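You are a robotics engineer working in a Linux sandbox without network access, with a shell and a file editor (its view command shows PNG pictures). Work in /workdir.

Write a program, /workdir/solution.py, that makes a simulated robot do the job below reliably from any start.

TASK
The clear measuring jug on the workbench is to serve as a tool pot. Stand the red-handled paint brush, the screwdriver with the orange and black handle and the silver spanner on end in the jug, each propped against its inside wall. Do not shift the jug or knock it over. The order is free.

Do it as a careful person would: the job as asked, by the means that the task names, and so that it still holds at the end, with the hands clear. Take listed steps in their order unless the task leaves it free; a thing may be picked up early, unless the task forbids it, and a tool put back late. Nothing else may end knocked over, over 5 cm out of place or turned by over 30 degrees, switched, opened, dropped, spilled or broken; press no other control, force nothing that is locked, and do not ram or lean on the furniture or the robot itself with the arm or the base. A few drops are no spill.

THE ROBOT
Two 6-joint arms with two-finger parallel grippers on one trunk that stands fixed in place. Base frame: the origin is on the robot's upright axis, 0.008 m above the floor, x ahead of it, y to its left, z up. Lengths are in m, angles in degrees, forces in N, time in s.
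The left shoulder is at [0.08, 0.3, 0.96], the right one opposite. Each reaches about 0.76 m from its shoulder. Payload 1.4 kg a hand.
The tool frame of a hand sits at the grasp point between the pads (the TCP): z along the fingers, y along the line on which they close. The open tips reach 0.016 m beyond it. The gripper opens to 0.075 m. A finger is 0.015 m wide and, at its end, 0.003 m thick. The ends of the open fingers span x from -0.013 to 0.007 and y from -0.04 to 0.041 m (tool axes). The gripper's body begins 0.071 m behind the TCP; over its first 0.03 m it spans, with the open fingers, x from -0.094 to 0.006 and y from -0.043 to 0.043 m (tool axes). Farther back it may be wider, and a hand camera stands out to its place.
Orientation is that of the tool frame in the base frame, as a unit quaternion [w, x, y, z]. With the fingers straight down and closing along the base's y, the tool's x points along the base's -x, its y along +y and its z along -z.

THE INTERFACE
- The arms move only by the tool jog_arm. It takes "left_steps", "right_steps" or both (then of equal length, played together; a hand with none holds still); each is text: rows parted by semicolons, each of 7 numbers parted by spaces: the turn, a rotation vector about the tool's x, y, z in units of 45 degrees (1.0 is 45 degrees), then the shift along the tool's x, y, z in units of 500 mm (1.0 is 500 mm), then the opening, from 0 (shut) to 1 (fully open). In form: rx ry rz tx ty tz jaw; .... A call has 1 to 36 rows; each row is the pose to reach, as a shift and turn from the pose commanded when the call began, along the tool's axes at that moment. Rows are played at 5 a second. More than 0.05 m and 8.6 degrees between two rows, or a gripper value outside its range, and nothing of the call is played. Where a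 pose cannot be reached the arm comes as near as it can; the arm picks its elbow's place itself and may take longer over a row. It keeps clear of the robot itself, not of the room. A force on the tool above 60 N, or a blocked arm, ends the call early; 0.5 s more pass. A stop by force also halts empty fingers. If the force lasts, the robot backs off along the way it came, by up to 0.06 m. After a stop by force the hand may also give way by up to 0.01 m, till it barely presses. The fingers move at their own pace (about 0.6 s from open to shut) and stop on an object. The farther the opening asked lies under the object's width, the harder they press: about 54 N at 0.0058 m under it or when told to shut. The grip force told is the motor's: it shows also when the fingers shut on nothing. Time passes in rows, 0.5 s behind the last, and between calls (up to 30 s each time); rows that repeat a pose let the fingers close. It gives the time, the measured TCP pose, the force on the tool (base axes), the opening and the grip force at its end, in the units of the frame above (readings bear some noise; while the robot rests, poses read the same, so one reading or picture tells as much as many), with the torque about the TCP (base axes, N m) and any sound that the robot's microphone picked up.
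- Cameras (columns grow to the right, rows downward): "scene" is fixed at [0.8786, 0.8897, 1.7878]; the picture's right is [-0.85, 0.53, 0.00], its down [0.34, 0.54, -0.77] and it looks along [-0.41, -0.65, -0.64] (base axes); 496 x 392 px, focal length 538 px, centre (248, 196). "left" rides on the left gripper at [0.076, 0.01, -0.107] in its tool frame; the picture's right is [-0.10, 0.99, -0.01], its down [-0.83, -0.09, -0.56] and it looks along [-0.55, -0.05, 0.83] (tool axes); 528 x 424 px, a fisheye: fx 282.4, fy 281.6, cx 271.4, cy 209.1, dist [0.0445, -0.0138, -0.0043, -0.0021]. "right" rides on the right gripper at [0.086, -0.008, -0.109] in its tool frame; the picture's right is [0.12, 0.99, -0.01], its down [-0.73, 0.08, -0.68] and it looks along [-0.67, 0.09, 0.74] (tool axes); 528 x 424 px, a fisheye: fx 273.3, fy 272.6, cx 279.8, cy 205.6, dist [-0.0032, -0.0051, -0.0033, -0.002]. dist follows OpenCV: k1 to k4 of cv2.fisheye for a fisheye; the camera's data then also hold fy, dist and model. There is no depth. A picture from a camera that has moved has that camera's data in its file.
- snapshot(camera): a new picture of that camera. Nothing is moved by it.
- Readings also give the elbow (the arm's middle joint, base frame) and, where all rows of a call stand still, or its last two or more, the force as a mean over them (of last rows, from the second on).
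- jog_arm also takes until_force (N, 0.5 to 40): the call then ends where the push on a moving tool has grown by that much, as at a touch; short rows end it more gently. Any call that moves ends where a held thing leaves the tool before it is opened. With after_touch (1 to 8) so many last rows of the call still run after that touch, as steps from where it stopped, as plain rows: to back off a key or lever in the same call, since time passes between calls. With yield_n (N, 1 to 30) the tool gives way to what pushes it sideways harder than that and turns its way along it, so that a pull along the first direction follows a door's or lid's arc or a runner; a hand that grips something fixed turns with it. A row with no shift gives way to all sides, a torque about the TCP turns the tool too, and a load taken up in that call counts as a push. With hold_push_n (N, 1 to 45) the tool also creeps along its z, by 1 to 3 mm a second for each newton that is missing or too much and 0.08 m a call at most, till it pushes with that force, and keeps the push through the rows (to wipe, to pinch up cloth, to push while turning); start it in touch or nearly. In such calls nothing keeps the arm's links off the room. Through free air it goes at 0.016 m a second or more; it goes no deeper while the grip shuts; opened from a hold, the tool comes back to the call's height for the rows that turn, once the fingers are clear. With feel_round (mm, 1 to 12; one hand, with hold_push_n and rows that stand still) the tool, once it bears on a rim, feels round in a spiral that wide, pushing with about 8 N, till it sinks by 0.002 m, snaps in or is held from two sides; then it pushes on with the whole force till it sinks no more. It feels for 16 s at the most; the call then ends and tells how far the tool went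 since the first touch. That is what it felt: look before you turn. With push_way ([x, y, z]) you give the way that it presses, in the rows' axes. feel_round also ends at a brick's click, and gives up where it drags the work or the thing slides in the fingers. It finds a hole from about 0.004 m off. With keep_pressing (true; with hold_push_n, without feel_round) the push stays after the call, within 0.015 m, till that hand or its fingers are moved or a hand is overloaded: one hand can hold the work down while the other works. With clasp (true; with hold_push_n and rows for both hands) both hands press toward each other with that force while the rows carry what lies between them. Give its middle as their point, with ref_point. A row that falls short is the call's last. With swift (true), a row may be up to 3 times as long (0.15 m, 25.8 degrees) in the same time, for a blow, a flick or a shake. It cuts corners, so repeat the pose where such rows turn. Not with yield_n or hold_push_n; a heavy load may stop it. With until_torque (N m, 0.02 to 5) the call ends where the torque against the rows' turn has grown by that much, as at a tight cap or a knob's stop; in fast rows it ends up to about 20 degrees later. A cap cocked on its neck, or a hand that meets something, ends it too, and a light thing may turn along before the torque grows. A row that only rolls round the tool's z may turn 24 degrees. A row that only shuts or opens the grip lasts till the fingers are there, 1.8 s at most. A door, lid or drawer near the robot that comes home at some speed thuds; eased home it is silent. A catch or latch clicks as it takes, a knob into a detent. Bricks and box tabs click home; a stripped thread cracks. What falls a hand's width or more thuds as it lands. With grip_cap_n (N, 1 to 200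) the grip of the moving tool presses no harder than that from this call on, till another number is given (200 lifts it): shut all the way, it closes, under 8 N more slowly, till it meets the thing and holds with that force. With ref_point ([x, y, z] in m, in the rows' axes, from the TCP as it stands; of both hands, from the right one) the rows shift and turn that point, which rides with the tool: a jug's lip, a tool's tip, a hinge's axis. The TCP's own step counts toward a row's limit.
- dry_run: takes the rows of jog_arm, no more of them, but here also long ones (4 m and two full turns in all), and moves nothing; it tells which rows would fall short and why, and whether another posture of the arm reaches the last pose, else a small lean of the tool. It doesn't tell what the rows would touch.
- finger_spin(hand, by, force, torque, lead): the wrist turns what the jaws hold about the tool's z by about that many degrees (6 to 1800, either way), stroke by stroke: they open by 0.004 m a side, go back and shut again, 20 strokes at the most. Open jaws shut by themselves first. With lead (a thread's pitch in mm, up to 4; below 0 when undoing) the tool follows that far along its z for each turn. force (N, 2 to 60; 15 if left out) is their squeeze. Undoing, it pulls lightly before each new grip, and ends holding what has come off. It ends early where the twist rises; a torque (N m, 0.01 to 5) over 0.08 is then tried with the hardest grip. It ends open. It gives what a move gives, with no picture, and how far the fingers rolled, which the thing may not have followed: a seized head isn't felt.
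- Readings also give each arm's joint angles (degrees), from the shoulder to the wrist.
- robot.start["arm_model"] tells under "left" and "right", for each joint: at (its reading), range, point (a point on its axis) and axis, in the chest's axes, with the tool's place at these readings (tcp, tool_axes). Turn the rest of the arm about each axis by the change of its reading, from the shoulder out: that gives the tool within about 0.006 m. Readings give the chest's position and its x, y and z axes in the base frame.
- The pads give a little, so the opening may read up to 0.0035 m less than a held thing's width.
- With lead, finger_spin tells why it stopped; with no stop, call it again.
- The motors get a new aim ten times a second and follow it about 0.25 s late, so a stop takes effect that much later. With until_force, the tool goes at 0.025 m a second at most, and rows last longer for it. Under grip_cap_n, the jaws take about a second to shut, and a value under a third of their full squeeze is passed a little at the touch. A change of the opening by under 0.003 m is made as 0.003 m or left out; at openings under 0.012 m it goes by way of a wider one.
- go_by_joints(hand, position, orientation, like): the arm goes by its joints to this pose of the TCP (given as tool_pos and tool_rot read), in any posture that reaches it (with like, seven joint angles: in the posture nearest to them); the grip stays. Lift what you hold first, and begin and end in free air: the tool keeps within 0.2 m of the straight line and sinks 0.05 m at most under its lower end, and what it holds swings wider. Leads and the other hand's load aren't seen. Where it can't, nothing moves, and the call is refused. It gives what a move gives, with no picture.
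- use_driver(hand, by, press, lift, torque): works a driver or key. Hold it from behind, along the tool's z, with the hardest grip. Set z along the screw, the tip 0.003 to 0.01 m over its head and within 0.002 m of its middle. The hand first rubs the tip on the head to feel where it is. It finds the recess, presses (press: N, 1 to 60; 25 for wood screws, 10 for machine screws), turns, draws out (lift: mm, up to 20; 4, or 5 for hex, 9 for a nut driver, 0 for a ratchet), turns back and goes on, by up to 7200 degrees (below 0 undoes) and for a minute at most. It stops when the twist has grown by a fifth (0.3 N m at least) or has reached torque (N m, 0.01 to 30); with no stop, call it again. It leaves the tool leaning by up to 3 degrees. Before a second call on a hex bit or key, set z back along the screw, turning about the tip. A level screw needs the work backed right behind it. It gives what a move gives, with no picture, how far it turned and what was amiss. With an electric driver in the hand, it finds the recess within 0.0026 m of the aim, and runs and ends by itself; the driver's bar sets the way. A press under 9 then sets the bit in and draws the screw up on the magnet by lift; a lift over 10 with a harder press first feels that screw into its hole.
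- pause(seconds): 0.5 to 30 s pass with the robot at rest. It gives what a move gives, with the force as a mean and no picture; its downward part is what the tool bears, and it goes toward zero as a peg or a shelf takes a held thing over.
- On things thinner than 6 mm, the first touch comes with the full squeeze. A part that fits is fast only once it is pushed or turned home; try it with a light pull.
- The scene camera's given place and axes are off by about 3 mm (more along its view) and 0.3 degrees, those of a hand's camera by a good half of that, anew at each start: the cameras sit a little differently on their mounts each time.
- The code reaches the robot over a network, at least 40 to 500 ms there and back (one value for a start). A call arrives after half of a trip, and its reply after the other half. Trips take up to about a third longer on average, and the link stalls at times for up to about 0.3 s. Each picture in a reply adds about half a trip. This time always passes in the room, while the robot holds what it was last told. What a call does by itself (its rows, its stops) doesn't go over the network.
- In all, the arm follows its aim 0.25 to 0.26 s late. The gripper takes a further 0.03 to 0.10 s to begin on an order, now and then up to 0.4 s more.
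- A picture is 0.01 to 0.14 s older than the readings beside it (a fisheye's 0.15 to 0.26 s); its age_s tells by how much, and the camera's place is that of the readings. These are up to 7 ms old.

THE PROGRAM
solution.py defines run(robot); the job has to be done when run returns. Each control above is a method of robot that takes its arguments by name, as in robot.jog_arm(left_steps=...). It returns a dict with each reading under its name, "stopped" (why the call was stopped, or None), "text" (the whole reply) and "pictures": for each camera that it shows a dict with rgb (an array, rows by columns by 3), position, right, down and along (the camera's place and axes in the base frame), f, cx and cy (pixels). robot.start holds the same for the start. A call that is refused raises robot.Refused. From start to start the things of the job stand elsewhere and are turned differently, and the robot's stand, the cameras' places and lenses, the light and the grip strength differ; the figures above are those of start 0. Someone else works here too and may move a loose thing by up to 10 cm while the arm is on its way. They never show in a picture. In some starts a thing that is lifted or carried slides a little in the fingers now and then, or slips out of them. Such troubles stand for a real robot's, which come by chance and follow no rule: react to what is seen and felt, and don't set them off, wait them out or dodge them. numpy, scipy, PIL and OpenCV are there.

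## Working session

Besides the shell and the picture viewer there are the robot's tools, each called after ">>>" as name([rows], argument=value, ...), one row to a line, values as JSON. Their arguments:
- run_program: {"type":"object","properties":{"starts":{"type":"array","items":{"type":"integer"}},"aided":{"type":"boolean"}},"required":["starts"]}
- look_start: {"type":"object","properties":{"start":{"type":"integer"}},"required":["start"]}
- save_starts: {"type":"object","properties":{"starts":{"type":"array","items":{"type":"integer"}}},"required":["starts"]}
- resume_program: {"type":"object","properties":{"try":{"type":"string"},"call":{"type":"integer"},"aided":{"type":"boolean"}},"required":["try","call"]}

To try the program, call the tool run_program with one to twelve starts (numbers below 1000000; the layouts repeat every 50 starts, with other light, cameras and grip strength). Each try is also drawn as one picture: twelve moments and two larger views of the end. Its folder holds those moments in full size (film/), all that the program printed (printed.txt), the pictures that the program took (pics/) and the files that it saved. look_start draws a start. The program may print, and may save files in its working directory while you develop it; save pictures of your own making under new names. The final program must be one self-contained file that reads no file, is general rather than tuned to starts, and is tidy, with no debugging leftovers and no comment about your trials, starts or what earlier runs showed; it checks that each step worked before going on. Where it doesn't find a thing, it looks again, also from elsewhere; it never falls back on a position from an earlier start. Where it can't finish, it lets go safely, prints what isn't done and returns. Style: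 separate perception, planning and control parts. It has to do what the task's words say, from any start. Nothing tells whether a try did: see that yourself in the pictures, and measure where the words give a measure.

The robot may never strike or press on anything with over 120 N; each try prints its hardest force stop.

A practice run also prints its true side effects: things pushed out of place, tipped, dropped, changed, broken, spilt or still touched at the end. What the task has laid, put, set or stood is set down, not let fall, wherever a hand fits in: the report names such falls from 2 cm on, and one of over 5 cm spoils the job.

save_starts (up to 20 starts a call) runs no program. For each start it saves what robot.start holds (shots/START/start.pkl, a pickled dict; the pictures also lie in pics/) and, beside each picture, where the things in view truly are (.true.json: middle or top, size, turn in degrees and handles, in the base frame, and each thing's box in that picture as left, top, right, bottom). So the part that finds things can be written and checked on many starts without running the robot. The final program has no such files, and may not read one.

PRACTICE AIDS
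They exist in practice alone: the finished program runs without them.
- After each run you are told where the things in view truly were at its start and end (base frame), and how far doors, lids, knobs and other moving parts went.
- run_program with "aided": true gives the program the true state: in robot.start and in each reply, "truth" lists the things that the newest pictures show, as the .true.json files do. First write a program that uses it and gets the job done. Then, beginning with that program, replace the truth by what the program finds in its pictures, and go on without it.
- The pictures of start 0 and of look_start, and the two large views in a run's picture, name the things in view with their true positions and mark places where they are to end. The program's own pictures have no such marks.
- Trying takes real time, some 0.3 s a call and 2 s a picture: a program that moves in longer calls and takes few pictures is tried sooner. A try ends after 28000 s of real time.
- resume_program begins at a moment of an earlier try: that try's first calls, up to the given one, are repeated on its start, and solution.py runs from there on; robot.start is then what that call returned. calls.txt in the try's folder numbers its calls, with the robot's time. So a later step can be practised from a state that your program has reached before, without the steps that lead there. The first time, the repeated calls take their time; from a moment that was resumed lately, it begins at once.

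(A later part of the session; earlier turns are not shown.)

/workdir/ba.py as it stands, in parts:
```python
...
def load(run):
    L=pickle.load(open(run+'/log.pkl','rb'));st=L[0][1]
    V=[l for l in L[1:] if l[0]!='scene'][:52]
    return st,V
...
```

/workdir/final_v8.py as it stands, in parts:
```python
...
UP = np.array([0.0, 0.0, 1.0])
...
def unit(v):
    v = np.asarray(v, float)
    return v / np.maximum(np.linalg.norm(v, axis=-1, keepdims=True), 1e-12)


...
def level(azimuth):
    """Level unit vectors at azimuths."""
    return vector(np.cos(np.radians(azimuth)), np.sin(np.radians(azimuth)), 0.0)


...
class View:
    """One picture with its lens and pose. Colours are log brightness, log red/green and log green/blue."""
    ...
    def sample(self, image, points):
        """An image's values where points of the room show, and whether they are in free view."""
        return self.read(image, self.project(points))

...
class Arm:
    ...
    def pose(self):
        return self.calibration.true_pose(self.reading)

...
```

>>> run_program(starts=[931,1038,1102,1236,1357,1464])

```text
start 931: the program ran to its end; ended at 323 s after 229 calls; force stops 0; side effects: none; picture: runs/037_start931/film.png
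truly, at the start (base frame, m): paint brush middle [0.585, -0.255, 0.863], turned 87.0 degrees; measuring jug middle [0.569, 0.007, 0.927], turned -103.0 degrees; cross screwdriver middle [0.472, -0.27, 0.87], turned -94.0 degrees; spanner middle [0.518, 0.267, 0.858], turned -129.0 degrees; thick screw middle [0.603, 0.289, 0.858], turned 26.0 degrees; thick screw middle [0.595, 0.358, 0.858], turned -30.0 degrees; thick screw middle [0.681, 0.232, 0.858], turned 31.0 degrees; right started screw middle [0.668, 0.465, 0.911], slid to 0.0 (shut 0.0, open 0.022); middle workbench drawer middle [0.667, 0.274, 0.714], slid to 0.0 (shut 0.0, open 0.515); pine block middle [0.71, -0.364, 0.876], turned -138.0 degrees; middle started screw middle [0.663, 0.535, 0.911], slid to 0.0 (shut 0.0, open 0.022); right workbench drawer middle [0.701, -0.188, 0.714], slid to 0.0 (shut 0.0, open 0.515); steel plate middle [0.739, -0.169, 0.858], turned -81.0 degrees; driver chuck middle [0.729, 0.332, 1.044], turned to 0.0 degrees (shut 0.0, open 360.0); bench battery charger middle [0.749, 0.16, 0.879], turned -78.0 degrees; left started screw middle [0.658, 0.604, 0.911], slid to 0.0 (shut 0.0, open 0.022)
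truly, at the end (base frame, m): paint brush middle [0.555, -0.016, 0.965], turned 66.0 degrees; measuring jug middle [0.568, 0.007, 0.927], turned -103.0 degrees; cross screwdriver middle [0.576, 0.026, 0.948], turned -177.0 degrees; spanner middle [0.552, 0.057, 0.943], turned -66.0 degrees; thick screw middle [0.603, 0.289, 0.858], turned 26.0 degrees; steel plate middle [0.739, -0.169, 0.858], turned -81.0 degrees; bench charger plug middle [0.731, -0.033, 0.861], turned -86.0 degrees; sanding block middle [0.72, 0.043, 0.869], turned 4.0 degrees; thick screw middle [0.681, 0.232, 0.858], turned 31.0 degrees; pine block middle [0.71, -0.364, 0.876], turned -138.0 degrees; thick screw middle [0.595, 0.358, 0.858], turned -30.0 degrees; driver chuck middle [0.729, 0.332, 1.044], turned to 0.0 degrees (shut 0.0, open 360.0); bench battery charger middle [0.749, 0.16, 0.879], turned -78.0 degrees; sponge middle [0.855, -0.093, 0.871]
truly, parts that move: right started screw slides from 0 (shut) to 22 (open) mm: 0 at the start, 0 to 0 on the way, 0 at the end; middle workbench drawer slides from 0 (shut) to 515 (open) mm: 0 at the start, 0 to 0 on the way, 0 at the end; middle started screw slides from 0 (shut) to 22 (open) mm: 0 at the start, 0 to 0 on the way, 0 at the end; right workbench drawer slides from 0 (shut) to 515 (open) mm: 0 at the start, 0 to 0 on the way, 0 at the end; driver chuck turns from 0 (shut) to 360 (open) degrees: 0 at the start, 0 to 0 on the way, 0 at the end; left started screw slides from 0 (shut) to 22 (open) mm: 0 at the start, 0 to 0 on the way, 0 at the end; driver trigger slides from 0 (shut) to 7 (open) mm: -0 at the start, -0 to -0 on the way, -0 at the end; driver pack gauge button slides from 0 (shut) to 2 (open) mm: -0 at the start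, -0 to -0 on the way, -0 at the end
All three tools stand in the jug

start 1038: the program ran to its end; ended at 453 s after 340 calls; force stops 0; side effects: none; picture: runs/037_start1038/film.png
truly, at the start (base frame, m): paint brush middle [0.5, -0.239, 0.868], turned 82.0 degrees; measuring jug middle [0.47, 0.069, 0.932], turned 153.0 degrees; cross screwdriver middle [0.398, -0.177, 0.875], turned -115.0 degrees; spanner middle [0.515, 0.249, 0.864], turned 63.0 degrees; thick screw middle [0.615, 0.337, 0.863], turned -34.0 degrees; pine block middle [0.65, -0.366, 0.882], turned -90.0 degrees; thick screw middle [0.682, 0.248, 0.863], turned 33.0 degrees; steel plate middle [0.649, -0.151, 0.864], turned -83.0 degrees; thick screw middle [0.686, 0.359, 0.863], turned -70.0 degrees; right workbench drawer middle [0.63, -0.17, 0.72], slid to 0.0 (shut 0.0, open 0.515); middle workbench drawer middle [0.672, 0.292, 0.72], slid to 0.0 (shut 0.0, open 0.515); wire brush middle [0.758, -0.308, 0.88], turned -97.0 degrees; right started screw middle [0.704, 0.48, 0.916], slid to 0.0 (shut 0.0, open 0.022); driver chuck middle [0.719, 0.299, 1.05], turned to 0.0 degrees (shut 0.0, open 360.0); sanding block middle [0.671, 0.064, 0.875], turned -19.0 degrees; bench battery charger middle [0.734, 0.166, 0.885], turned -87.0 degrees
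truly, at the end (base frame, m): paint brush middle [0.481, 0.021, 0.971], turned 82.0 degrees; measuring jug middle [0.469, 0.069, 0.932], turned 153.0 degrees; cross screwdriver middle [0.485, 0.068, 0.954], turned -172.0 degrees; spanner middle [0.457, 0.099, 0.95], turned -52.0 degrees; steel plate middle [0.649, -0.151, 0.864], turned -83.0 degrees; bench charger plug middle [0.666, 0.009, 0.867], turned -107.0 degrees; sanding block middle [0.671, 0.064, 0.875], turned -19.0 degrees; driver chuck middle [0.719, 0.299, 1.05], turned to 0.0 degrees (shut 0.0, open 360.0); thick screw middle [0.682, 0.248, 0.863], turned 33.0 degrees; pine block middle [0.65, -0.366, 0.882], turned -90.0 degrees
truly, parts that move: right workbench drawer slides from 0 (shut) to 515 (open) mm: 0 at the start, 0 to 0 on the way, 0 at the end; middle workbench drawer slides from 0 (shut) to 515 (open) mm: 0 at the start, 0 to 0 on the way, 0 at the end; right started screw slides from 0 (shut) to 22 (open) mm: 0 at the start, 0 to 0 on the way, 0 at the end; driver chuck turns from 0 (shut) to 360 (open) degrees: 0 at the start, 0 to 0 on the way, 0 at the end; driver trigger slides from 0 (shut) to 7 (open) mm: -0 at the start, -0 to -0 on the way, -0 at the end; middle started screw slides from 0 (shut) to 22 (open) mm: 0 at the start, 0 to 0 on the way, 0 at the end; left started screw slides from 0 (shut) to 22 (open) mm: 0 at the start, 0 to 0 on the way, 0 at the end; driver pack gauge button slides from 0 (shut) to 2 (open) mm: -0 at the start, -0 to -0 on the way, -0 at the end
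spanner: the left arm was stopped (stopped in row 6 (left hand): the held thing left the tool; the commanded pose is now the measured one)
spanner: the left arm was stopped (stopped in row 13 (left hand): the held thing left the tool; the commanded pose is now the measured one)
spanner: the left arm was stopped (stopped in row 7 (left hand): the held thing left the tool; the commanded pose is now the measured one)
All three tools stand in the jug

start 1102: the program ran to its end; ended at 460 s after 288 calls; force stops 0; side effects: none; picture: runs/037_start1102/film.png
truly, at the start (base frame, m): paint brush middle [0.554, -0.225, 0.871], turned 134.0 degrees; measuring jug middle [0.424, 0.073, 0.936], turned 118.0 degrees; cross screwdriver middle [0.422, -0.174, 0.878], turned -101.0 degrees; spanner middle [0.44, 0.236, 0.867], turned -169.0 degrees; thick screw middle [0.615, 0.366, 0.866], turned 24.0 degrees; thick screw middle [0.645, 0.295, 0.866], turned -16.0 degrees; middle workbench drawer middle [0.62, 0.315, 0.723], slid to 0.0 (shut 0.0, open 0.515); right started screw middle [0.622, 0.505, 0.92], slid to 0.0 (shut 0.0, open 0.022); bench battery charger middle [0.702, 0.201, 0.888], turned -78.0 degrees; sanding block middle [0.659, 0.089, 0.878], turned -9.0 degrees; driver chuck middle [0.702, 0.348, 1.053], turned to 0.0 degrees (shut 0.0, open 360.0); middle started screw middle [0.617, 0.575, 0.92], slid to 0.0 (shut 0.0, open 0.022); steel plate middle [0.665, -0.14, 0.867], turned -83.0 degrees; driver battery pack middle [0.789, 0.347, 0.883], turned 89.0 degrees; driver trigger middle [0.77, 0.347, 1.009], slid to -0.0 (shut 0.0, open 0.007); left started screw middle [0.612, 0.645, 0.92], slid to 0.0 (shut 0.0, open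 0.022)
truly, at the end (base frame, m): paint brush middle [0.44, 0.027, 0.967], turned 79.0 degrees; measuring jug middle [0.423, 0.072, 0.936], turned 117.0 degrees; cross screwdriver middle [0.433, 0.063, 0.957], turned -173.0 degrees; spanner middle [0.405, 0.093, 0.953], turned -63.0 degrees; steel plate middle [0.665, -0.14, 0.867], turned -83.0 degrees; bench charger plug middle [0.69, 0.005, 0.87], turned -84.0 degrees; sanding block middle [0.659, 0.089, 0.878], turned -9.0 degrees
truly, parts that move: middle workbench drawer slides from 0 (shut) to 515 (open) mm: 0 at the start, 0 to 0 on the way, 0 at the end; right started screw slides from 0 (shut) to 22 (open) mm: 0 at the start, 0 to 0 on the way, 0 at the end; driver chuck turns from 0 (shut) to 360 (open) degrees: 0 at the start, 0 to 0 on the way, 0 at the end; middle started screw slides from 0 (shut) to 22 (open) mm: 0 at the start, 0 to 0 on the way, 0 at the end; driver trigger slides from 0 (shut) to 7 (open) mm: -0 at the start, -0 to -0 on the way, -0 at the end; left started screw slides from 0 (shut) to 22 (open) mm: 0 at the start, 0 to 0 on the way, 0 at the end; right workbench drawer slides from 0 (shut) to 515 (open) mm: -0 at the start, -0 to -0 on the way, -0 at the end; driver pack gauge button slides from 0 (shut) to 2 (open) mm: -0 at the start, -0 to -0 on the way, -0 at the end
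spanner: the left arm was stopped (stopped in row 7 (left hand): the held thing left the tool; the commanded pose is now the measured one)
All three tools stand in the jug

start 1236: the program ran to its end; ended at 334 s after 227 calls; force stops 0; side effects: none; picture: runs/037_start1236/film.png
truly, at the start (base frame, m): paint brush middle [0.56, -0.399, 0.861], turned 112.0 degrees; measuring jug middle [0.535, -0.124, 0.925], turned -139.0 degrees; cross screwdriver middle [0.402, -0.405, 0.868], turned -93.0 degrees; spanner middle [0.583, 0.127, 0.856], turned -74.0 degrees; thick screw middle [0.651, 0.296, 0.856], turned -97.0 degrees; thick screw middle [0.633, 0.206, 0.856], turned 77.0 degrees; right started screw middle [0.713, 0.366, 0.909], slid to 0.0 (shut 0.0, open 0.022); thick screw middle [0.701, 0.177, 0.856], turned -33.0 degrees; middle workbench drawer middle [0.688, 0.177, 0.713], slid to 0.0 (shut 0.0, open 0.515); left started screw middle [0.721, 0.505, 0.909], slid to 0.0 (shut 0.0, open 0.022); driver chuck middle [0.765, 0.243, 1.043], turned to 0.0 degrees (shut 0.0, open 360.0); bench battery charger middle [0.755, 0.053, 0.878], turned -85.0 degrees; driver trigger middle [0.817, 0.199, 0.999], slid to -0.0 (shut 0.0, open 0.007)
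truly, at the end (base frame, m): paint brush middle [0.528, -0.151, 0.963], turned 61.0 degrees; measuring jug middle [0.535, -0.124, 0.925], turned -139.0 degrees; cross screwdriver middle [0.572, -0.113, 0.957], turned -170.0 degrees; spanner middle [0.525, -0.082, 0.941], turned -78.0 degrees; steel plate middle [0.659, -0.302, 0.857], turned -52.0 degrees; sanding block middle [0.692, -0.069, 0.868], turned 13.0 degrees; bench charger plug middle [0.731, -0.141, 0.86], turned -93.0 degrees; pine block middle [0.683, -0.504, 0.875], turned -93.0 degrees; thick screw middle [0.633, 0.206, 0.856], turned 77.0 degrees; bench battery charger middle [0.755, 0.053, 0.878], turned -85.0 degrees; thick screw middle [0.701, 0.177, 0.856], turned -33.0 degrees
truly, parts that move: right started screw slides from 0 (shut) to 22 (open) mm: 0 at the start, 0 to 0 on the way, 0 at the end; middle workbench drawer slides from 0 (shut) to 515 (open) mm: 0 at the start, 0 to 0 on the way, 0 at the end; left started screw slides from 0 (shut) to 22 (open) mm: 0 at the start, 0 to 0 on the way, 0 at the end; driver chuck turns from 0 (shut) to 360 (open) degrees: 0 at the start, 0 to 0 on the way, 0 at the end; driver trigger slides from 0 (shut) to 7 (open) mm: -0 at the start, -0 to -0 on the way, -0 at the end; middle started screw slides from 0 (shut) to 22 (open) mm: 0 at the start, 0 to 0 on the way, 0 at the end; driver pack gauge button slides from 0 (shut) to 2 (open) mm: -0 at the start, -0 to -0 on the way, -0 at the end; right workbench drawer slides from 0 (shut) to 515 (open) mm: 0 at the start, 0 to 0 on the way, 0 at the end
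All three tools stand in the jug

start 1357: the program ran to its end; ended at 335 s after 223 calls; force stops 0; side effects: none; picture: runs/037_start1357/film.png
truly, at the start (base frame, m): paint brush middle [0.483, -0.317, 0.865], turned 93.0 degrees; measuring jug middle [0.437, 0.022, 0.929], turned -70.0 degrees; cross screwdriver middle [0.34, -0.305, 0.872], turned -87.0 degrees; spanner middle [0.409, 0.232, 0.86], turned -106.0 degrees; thick screw middle [0.574, 0.32, 0.859], turned -44.0 degrees; thick screw middle [0.606, 0.246, 0.859], turned -19.0 degrees; thick screw middle [0.622, 0.31, 0.859], turned -78.0 degrees; middle workbench drawer middle [0.602, 0.277, 0.716], slid to 0.0 (shut 0.0, open 0.515); right started screw middle [0.619, 0.467, 0.913], slid to 0.0 (shut 0.0, open 0.022); bench battery charger middle [0.674, 0.157, 0.881], turned -82.0 degrees; middle started screw middle [0.619, 0.537, 0.913], slid to 0.0 (shut 0.0, open 0.022); sanding block middle [0.628, 0.037, 0.871], turned 9.0 degrees; pine block middle [0.594, -0.415, 0.878], turned -112.0 degrees; driver chuck middle [0.726, 0.366, 1.046], turned to 0.0 degrees (shut 0.0, open 360.0); left started screw middle [0.619, 0.607, 0.913], slid to 0.0 (shut 0.0, open 0.022); driver battery pack middle [0.782, 0.3, 0.876], turned 41.0 degrees
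truly, at the end (base frame, m): paint brush middle [0.431, 0.01, 0.959], turned 75.0 degrees; measuring jug middle [0.437, 0.022, 0.929], turned -70.0 degrees; cross screwdriver middle [0.445, 0.033, 0.947], turned 132.0 degrees; spanner middle [0.393, 0.043, 0.945], turned -30.0 degrees; steel plate middle [0.593, -0.155, 0.86], turned -93.0 degrees; sanding block middle [0.628, 0.037, 0.871], turned 9.0 degrees; bench charger plug middle [0.659, -0.039, 0.863], turned -90.0 degrees; thick screw middle [0.606, 0.246, 0.859], turned -19.0 degrees; thick screw middle [0.574, 0.32, 0.859], turned -44.0 degrees
truly, parts that move: middle workbench drawer slides from 0 (shut) to 515 (open) mm: 0 at the start, 0 to 0 on the way, 0 at the end; right started screw slides from 0 (shut) to 22 (open) mm: 0 at the start, 0 to 0 on the way, 0 at the end; middle started screw slides from 0 (shut) to 22 (open) mm: 0 at the start, 0 to 0 on the way, 0 at the end; driver chuck turns from 0 (shut) to 360 (open) degrees: 0 at the start, 0 to 0 on the way, 0 at the end; left started screw slides from 0 (shut) to 22 (open) mm: 0 at the start, 0 to 0 on the way, 0 at the end; driver trigger slides from 0 (shut) to 7 (open) mm: -0 at the start, -0 to -0 on the way, -0 at the end; driver pack gauge button slides from 0 (shut) to 2 (open) mm: -0 at the start, -0 to -0 on the way, -0 at the end; right workbench drawer slides from 0 (shut) to 515 (open) mm: 0 at the start, 0 to 0 on the way, 0 at the end
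spanner: the left arm was stopped (stopped in row 9 (left hand): the held thing left the tool; the commanded pose is now the measured one)
All three tools stand in the jug

start 1464: the program ran to its end; ended at 460 s after 254 calls; force stops 0; side effects: none; picture: runs/037_start1464/film.png
truly, at the start (base frame, m): paint brush middle [0.491, -0.197, 0.874], turned -115.0 degrees; measuring jug middle [0.531, 0.077, 0.938], turned 175.0 degrees; cross screwdriver middle [0.368, -0.204, 0.881], turned 84.0 degrees; spanner middle [0.558, 0.241, 0.869], turned 62.0 degrees; pine block middle [0.615, -0.389, 0.887], turned -51.0 degrees; thick screw middle [0.645, 0.387, 0.868], turned -52.0 degrees; thick screw middle [0.697, 0.282, 0.868], turned 54.0 degrees; thick screw middle [0.7, 0.337, 0.868], turned 0.0 degrees; steel plate middle [0.672, -0.161, 0.869], turned -89.0 degrees; right started screw middle [0.697, 0.481, 0.922], slid to 0.0 (shut 0.0, open 0.022); bench battery charger middle [0.735, 0.168, 0.89], turned -86.0 degrees; sanding block middle [0.69, 0.055, 0.88], turned -3.0 degrees; wire brush middle [0.785, -0.31, 0.885], turned -84.0 degrees; bench charger plug middle [0.672, 0.004, 0.872], turned -92.0 degrees; middle started screw middle [0.701, 0.551, 0.922], slid to 0.0 (shut 0.0, open 0.022); driver chuck middle [0.782, 0.294, 1.055], turned to 0.0 degrees (shut 0.0, open 360.0)
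truly, at the end (base frame, m): paint brush middle [0.541, 0.041, 0.973], turned 79.0 degrees; measuring jug middle [0.53, 0.077, 0.938], turned 175.0 degrees; cross screwdriver middle [0.551, 0.079, 0.958], turned -178.0 degrees; spanner middle [0.521, 0.11, 0.955], turned -69.0 degrees; bench charger plug middle [0.672, 0.004, 0.872], turned -92.0 degrees; steel plate middle [0.672, -0.161, 0.869], turned -89.0 degrees; sanding block middle [0.69, 0.055, 0.88], turned -3.0 degrees; pine block middle [0.615, -0.389, 0.887], turned -51.0 degrees; thick screw middle [0.697, 0.282, 0.868], turned 54.0 degrees; bench battery charger middle [0.735, 0.168, 0.89], turned -86.0 degrees; thick screw middle [0.645, 0.387, 0.868], turned -52.0 degrees; driver chuck middle [0.782, 0.294, 1.055], turned to 0.0 degrees (shut 0.0, open 360.0); thick screw middle [0.7, 0.337, 0.868], turned 0.0 degrees; sponge middle [0.829, -0.103, 0.882]
truly, parts that move: right started screw slides from 0 (shut) to 22 (open) mm: 0 at the start, 0 to 0 on the way, 0 at the end; middle started screw slides from 0 (shut) to 22 (open) mm: 0 at the start, 0 to 0 on the way, 0 at the end; driver chuck turns from 0 (shut) to 360 (open) degrees: 0 at the start, 0 to 0 on the way, 0 at the end; driver trigger slides from 0 (shut) to 7 (open) mm: -0 at the start, -0 to -0 on the way, -0 at the end; left started screw slides from 0 (shut) to 22 (open) mm: 0 at the start, 0 to 0 on the way, 0 at the end; driver pack gauge button slides from 0 (shut) to 2 (open) mm: -0 at the start, -0 to -0 on the way, -0 at the end; right workbench drawer slides from 0 (shut) to 515 (open) mm: 0 at the start, 0 to 0 on the way, 0 at the end; bench grinder switch turns from -7 (shut) to 7 (open) degrees: -7 at the start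, -7 to -7 on the way, -7 at the end
All three tools stand in the jug
```

```bash
cd /workdir && cmp solution.py final_v8.py && echo same; ls runs/037_start931 runs/037_start931/film; ls runs/037_start931/pics | tail -6; cat runs/037_start931/pics/$(ls runs/037_start931/pics | grep json | tail -1); echo; cat ends.py
```

```text
same
runs/037_start931:
calls.txt
film
film.png
pics
printed.txt
solution.py

runs/037_start931/film:
00_0s.png
01_17s.png
02_35s.png
03_52s.png
04_97s.png
05_115s.png
06_141s.png
07_167s.png
08_204s.png
09_242s.png
10_289s.png
11_323s.png
240_left.json
240_left.png
260_left.json
260_left.png
261_right.json
261_right.png
{"position": [0.3494, -0.1794, 1.1422], "right": [0.2065, 0.2647, 0.942], "down": [0.3776, -0.9097, 0.1728], "along": [0.9026, 0.3201, -0.2878], "f": 283.6, "cx": 264.5, "cy": 221.0, "fy": 282.9, "dist": [0.0585, -0.0205, 0.002, -0.0019], "model": "fisheye", "age_s": 0.198}
# ends.py glob: last two pictures of each run, cropped round the jug, upright
from show import *
ims=[]
for run in sorted(glob.glob('runs/'+sys.argv[1]),key=lambda r:int(r.split('start')[1])):
    R=Run(run)
    for side in HANDS:
        v=R.view([i for i,l in enumerate(R.L) if l[0]=='snapshot' and l[1]['camera']==side][-1]);v.free[:]=1
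        c=R.jug.base+.11*UP;s=unit(c-v.pose.p);r=unit(np.cross(s,UP));d=np.cross(s,r)
        x,y=np.meshgrid(np.linspace(-.11,.11,310),np.linspace(-.14,.12,366))
        im=v.sample(v.rgb.astype(np.float32),c+x[...,None]*r+y[...,None]*d)[0];im=np.clip(im*130/im.mean(),0,255).astype(np.uint8).copy()
        cv2.putText(im,run[9:]+side[0],(5,20),0,.7,(255,255,0),2);ims.append(im)
mont(ims,'pics/a.png',6,1.)
```

```bash
cd /workdir && cat > ends2.py <<'E'
# last hand pictures of the unaided tries, cropped upright round the jug
import glob,json,cv2,numpy as np
from PIL import Image
from final_v8 import View,UP,unit,level
J={346:(.588,.205,.937,-99),443:(.588,.105,.932,31),505:(.461,-.037,.923,-143),612:(.474,.022,.924,-70),719:(.513,.076,.928,-177),824:(.438,.066,.937,71),
931:(.568,.007,.927,-103),1038:(.469,.069,.932,153),1102:(.423,.072,.936,117),1236:(.535,-.124,.925,-139),1357:(.437,.022,.929,-70),1464:(.53,.077,.938,175)}
ims=[];ends=[]
for s,j in J.items():
    run=glob.glob(f'runs/03[67]_start{s}')[0]
    for side in ('left','right'):
        f=max(glob.glob(f'{run}/pics/*_{side}.png'),key=lambda f:int(f.split('/')[-1].split('_')[0]))
        p=json.load(open(f[:-3]+'json'));p['rgb']=np.array(Image.open(f).convert('RGB'));v=View(p)
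        c=np.array(j[:3])-.015*level(j[3])+.038*UP;a=unit(c-v.pose.p);r=unit(np.cross(a,UP));d=np.cross(a,r)
        x,y=np.meshgrid(np.linspace(-.12,.12,310),np.linspace(-.15,.13,362))
        im=v.sample(v.rgb.astype(np.float32),c+x[...,None]*r+y[...,None]*d)[0];im=np.clip(im*125/im.mean(),0,255).astype(np.uint8).copy()
        cv2.putText(im,f'{s}{side[0]}',(5,20),0,.7,(255,255,0),2);ims.append(im)
    e=np.array(Image.open(sorted(glob.glob(run+'/film/*.png'))[-1]).convert('RGB').resize((460,364)));cv2.putText(e,str(s),(5,20),0,.7,(255,255,0),2);ends.append(e)
grid=lambda L,n:np.vstack([np.hstack(L[i:i+n]) for i in range(0,len(L),n)])
Image.fromarray(grid(ims[:12],6)).save('pics/end_a.png');Image.fromarray(grid(ims[12:],6)).save('pics/end_b.png');Image.fromarray(grid(ends,4)).save('pics/end_c.png')
E
python ends2.py; grep -c 'left the tool' runs/03[67]_start*/printed.txt
```

```text
runs/036_start346/printed.txt:4
runs/036_start443/printed.txt:0
runs/036_start505/printed.txt:1
runs/036_start612/printed.txt:0
runs/036_start719/printed.txt:1
runs/036_start824/printed.txt:1
runs/037_start1038/printed.txt:3
runs/037_start1102/printed.txt:1
runs/037_start1236/printed.txt:0
runs/037_start1357/printed.txt:1
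runs/037_start1464/printed.txt:0
runs/037_start931/printed.txt:0
```

View /workdir/pics/end_a.png

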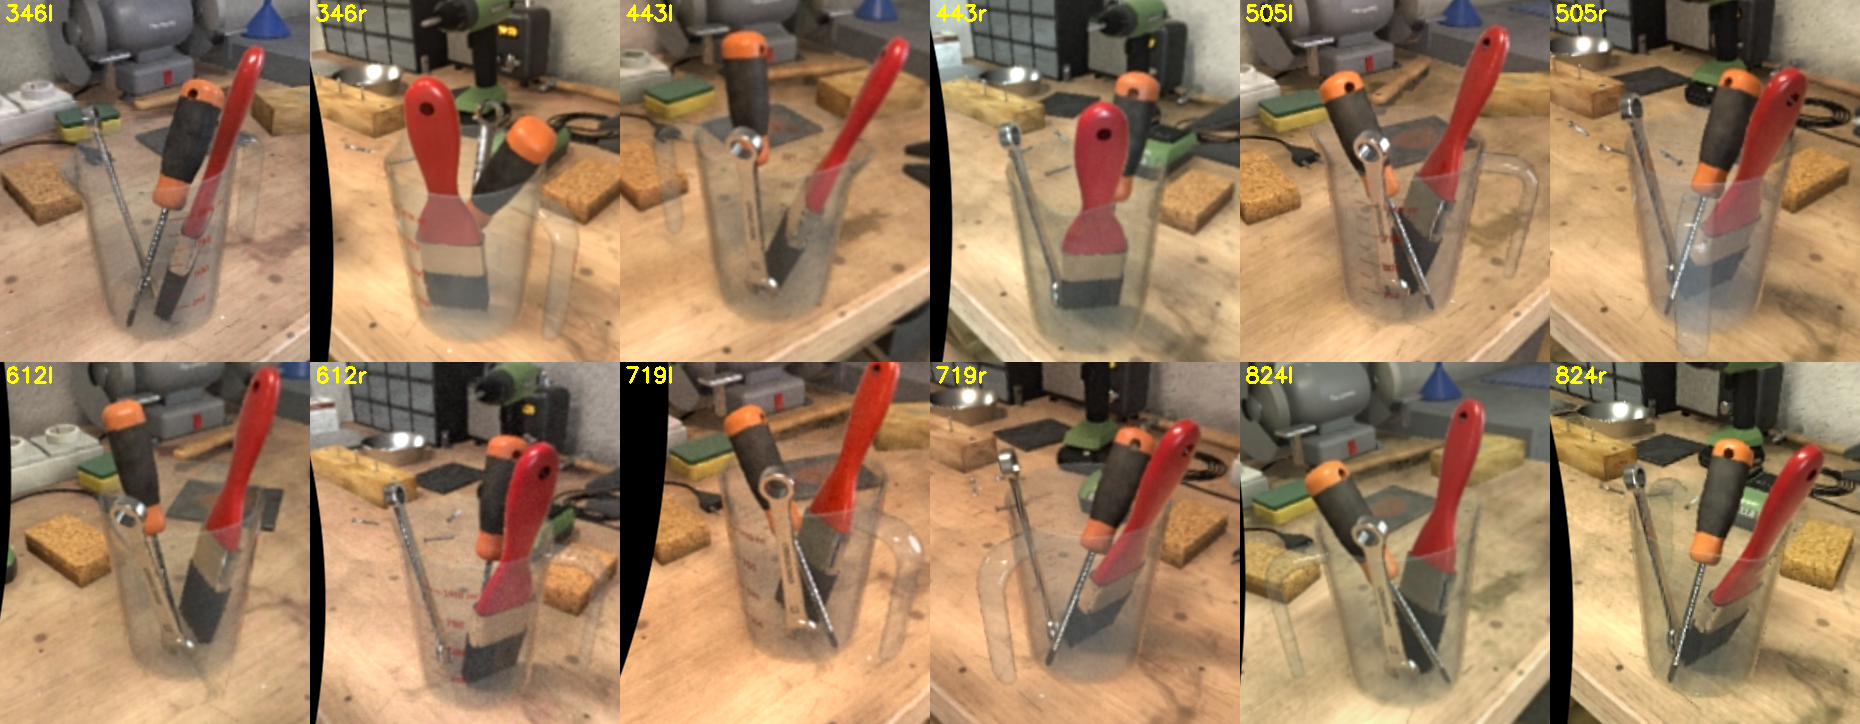

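View /workdir/pics/end_b.png

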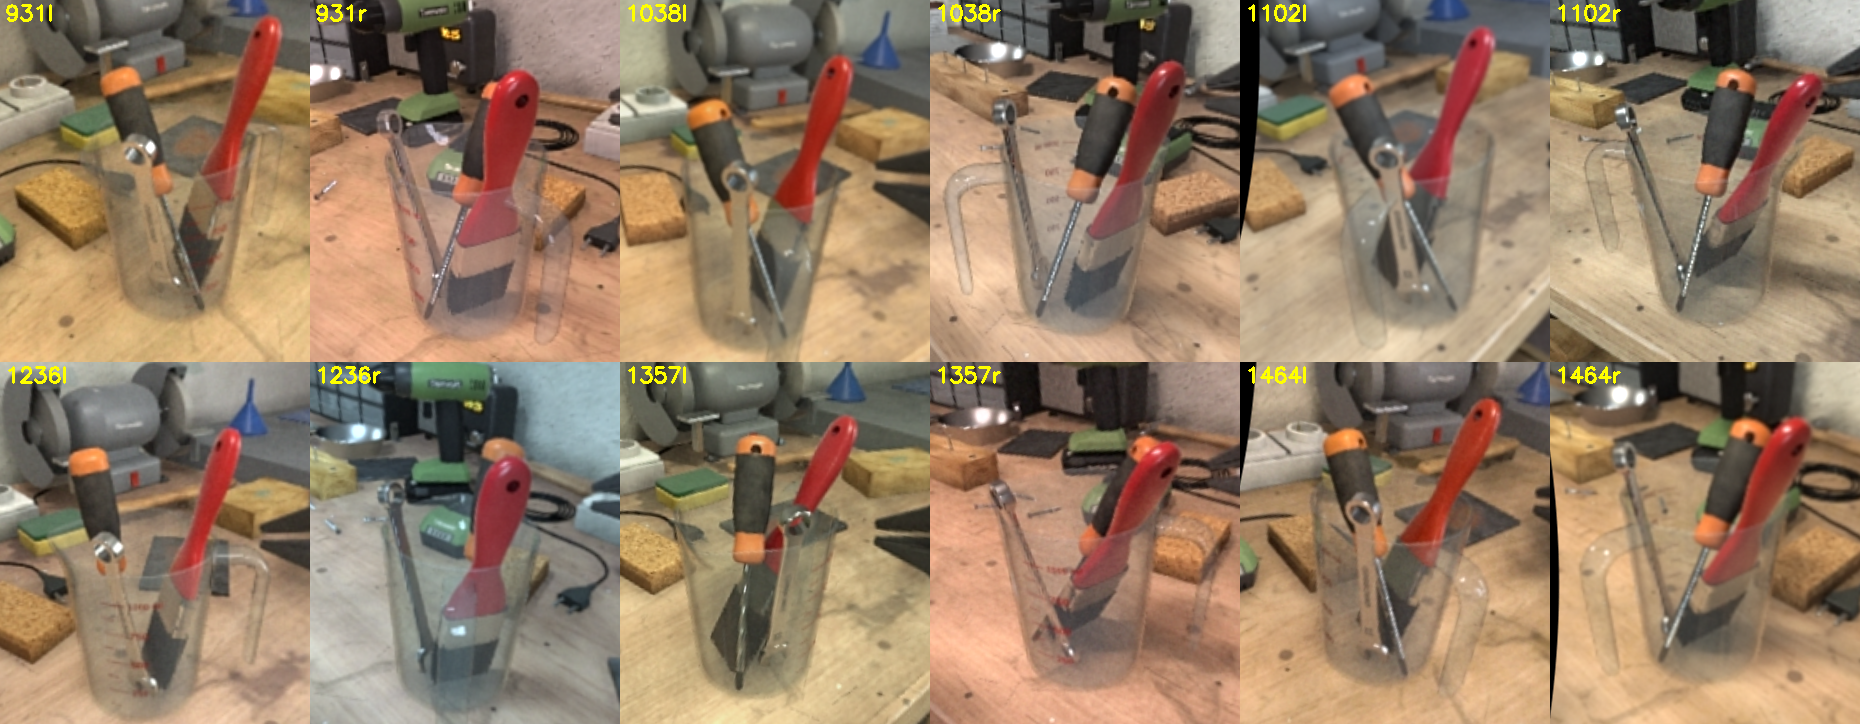

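View /workdir/pics/end_c.png

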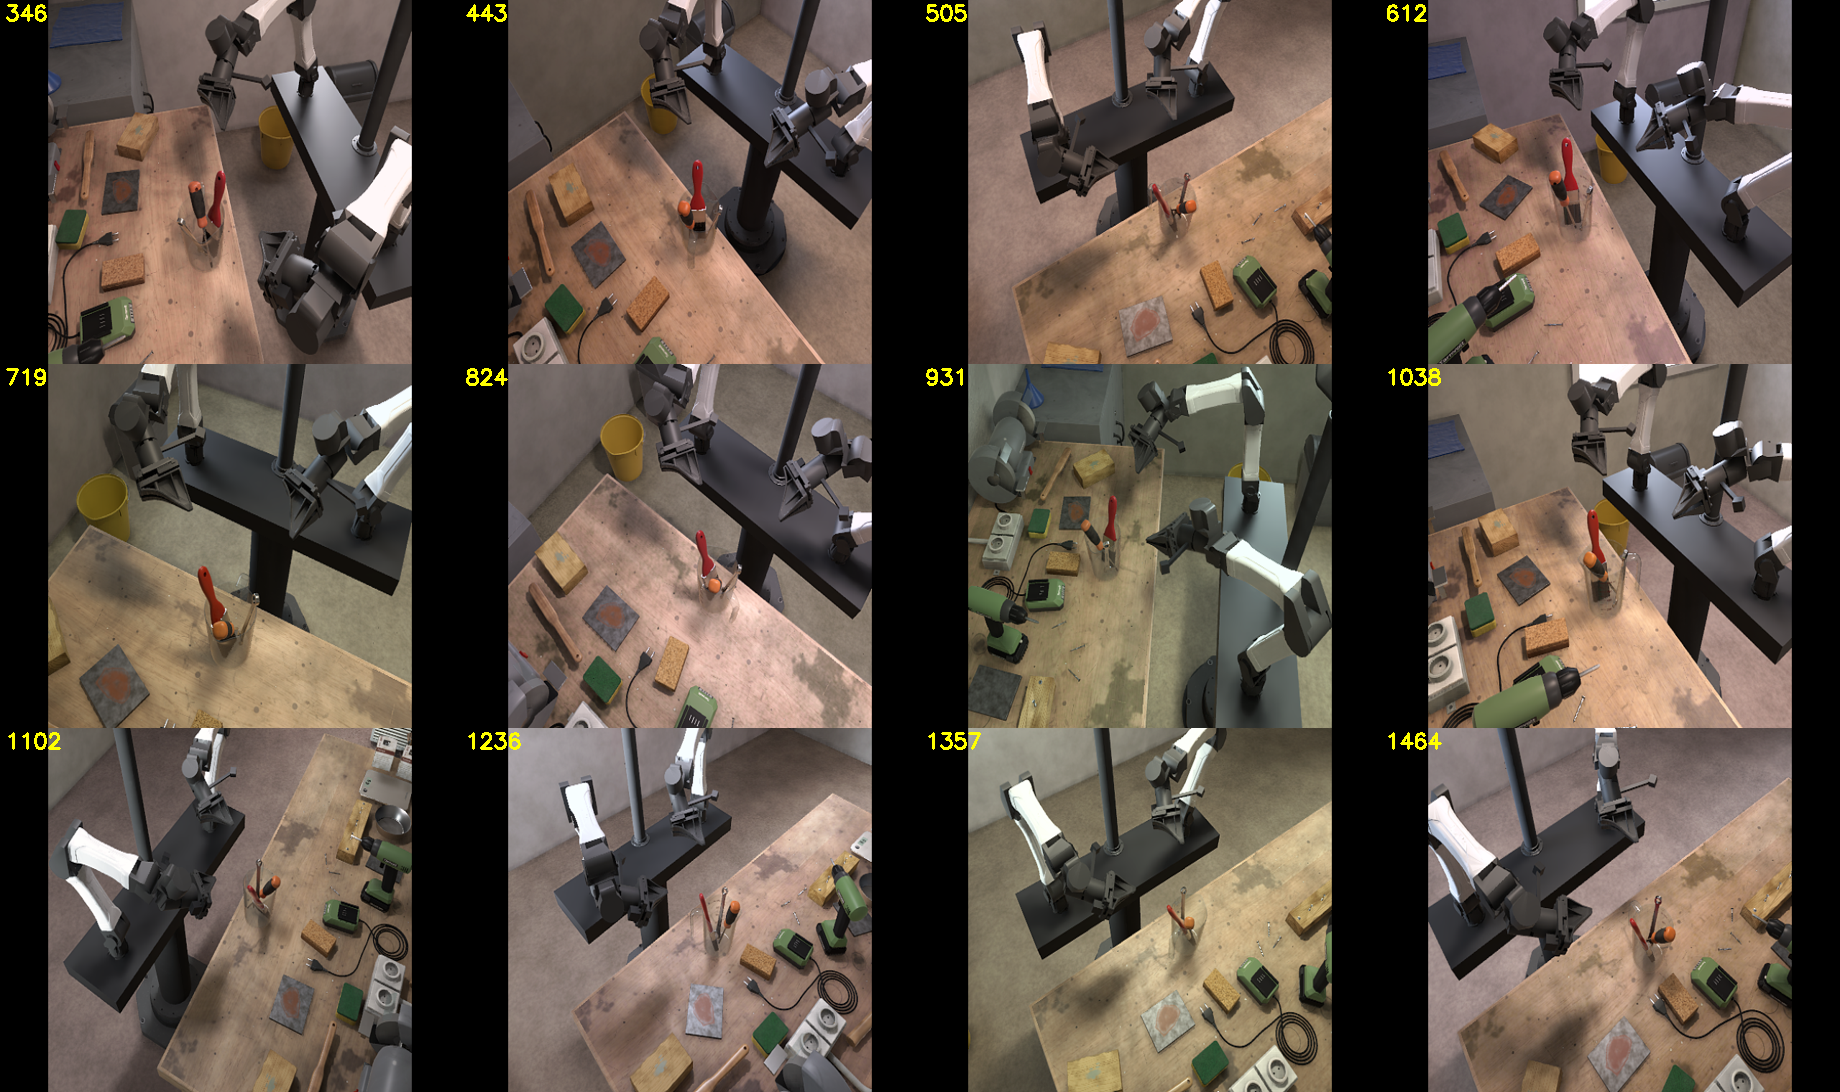

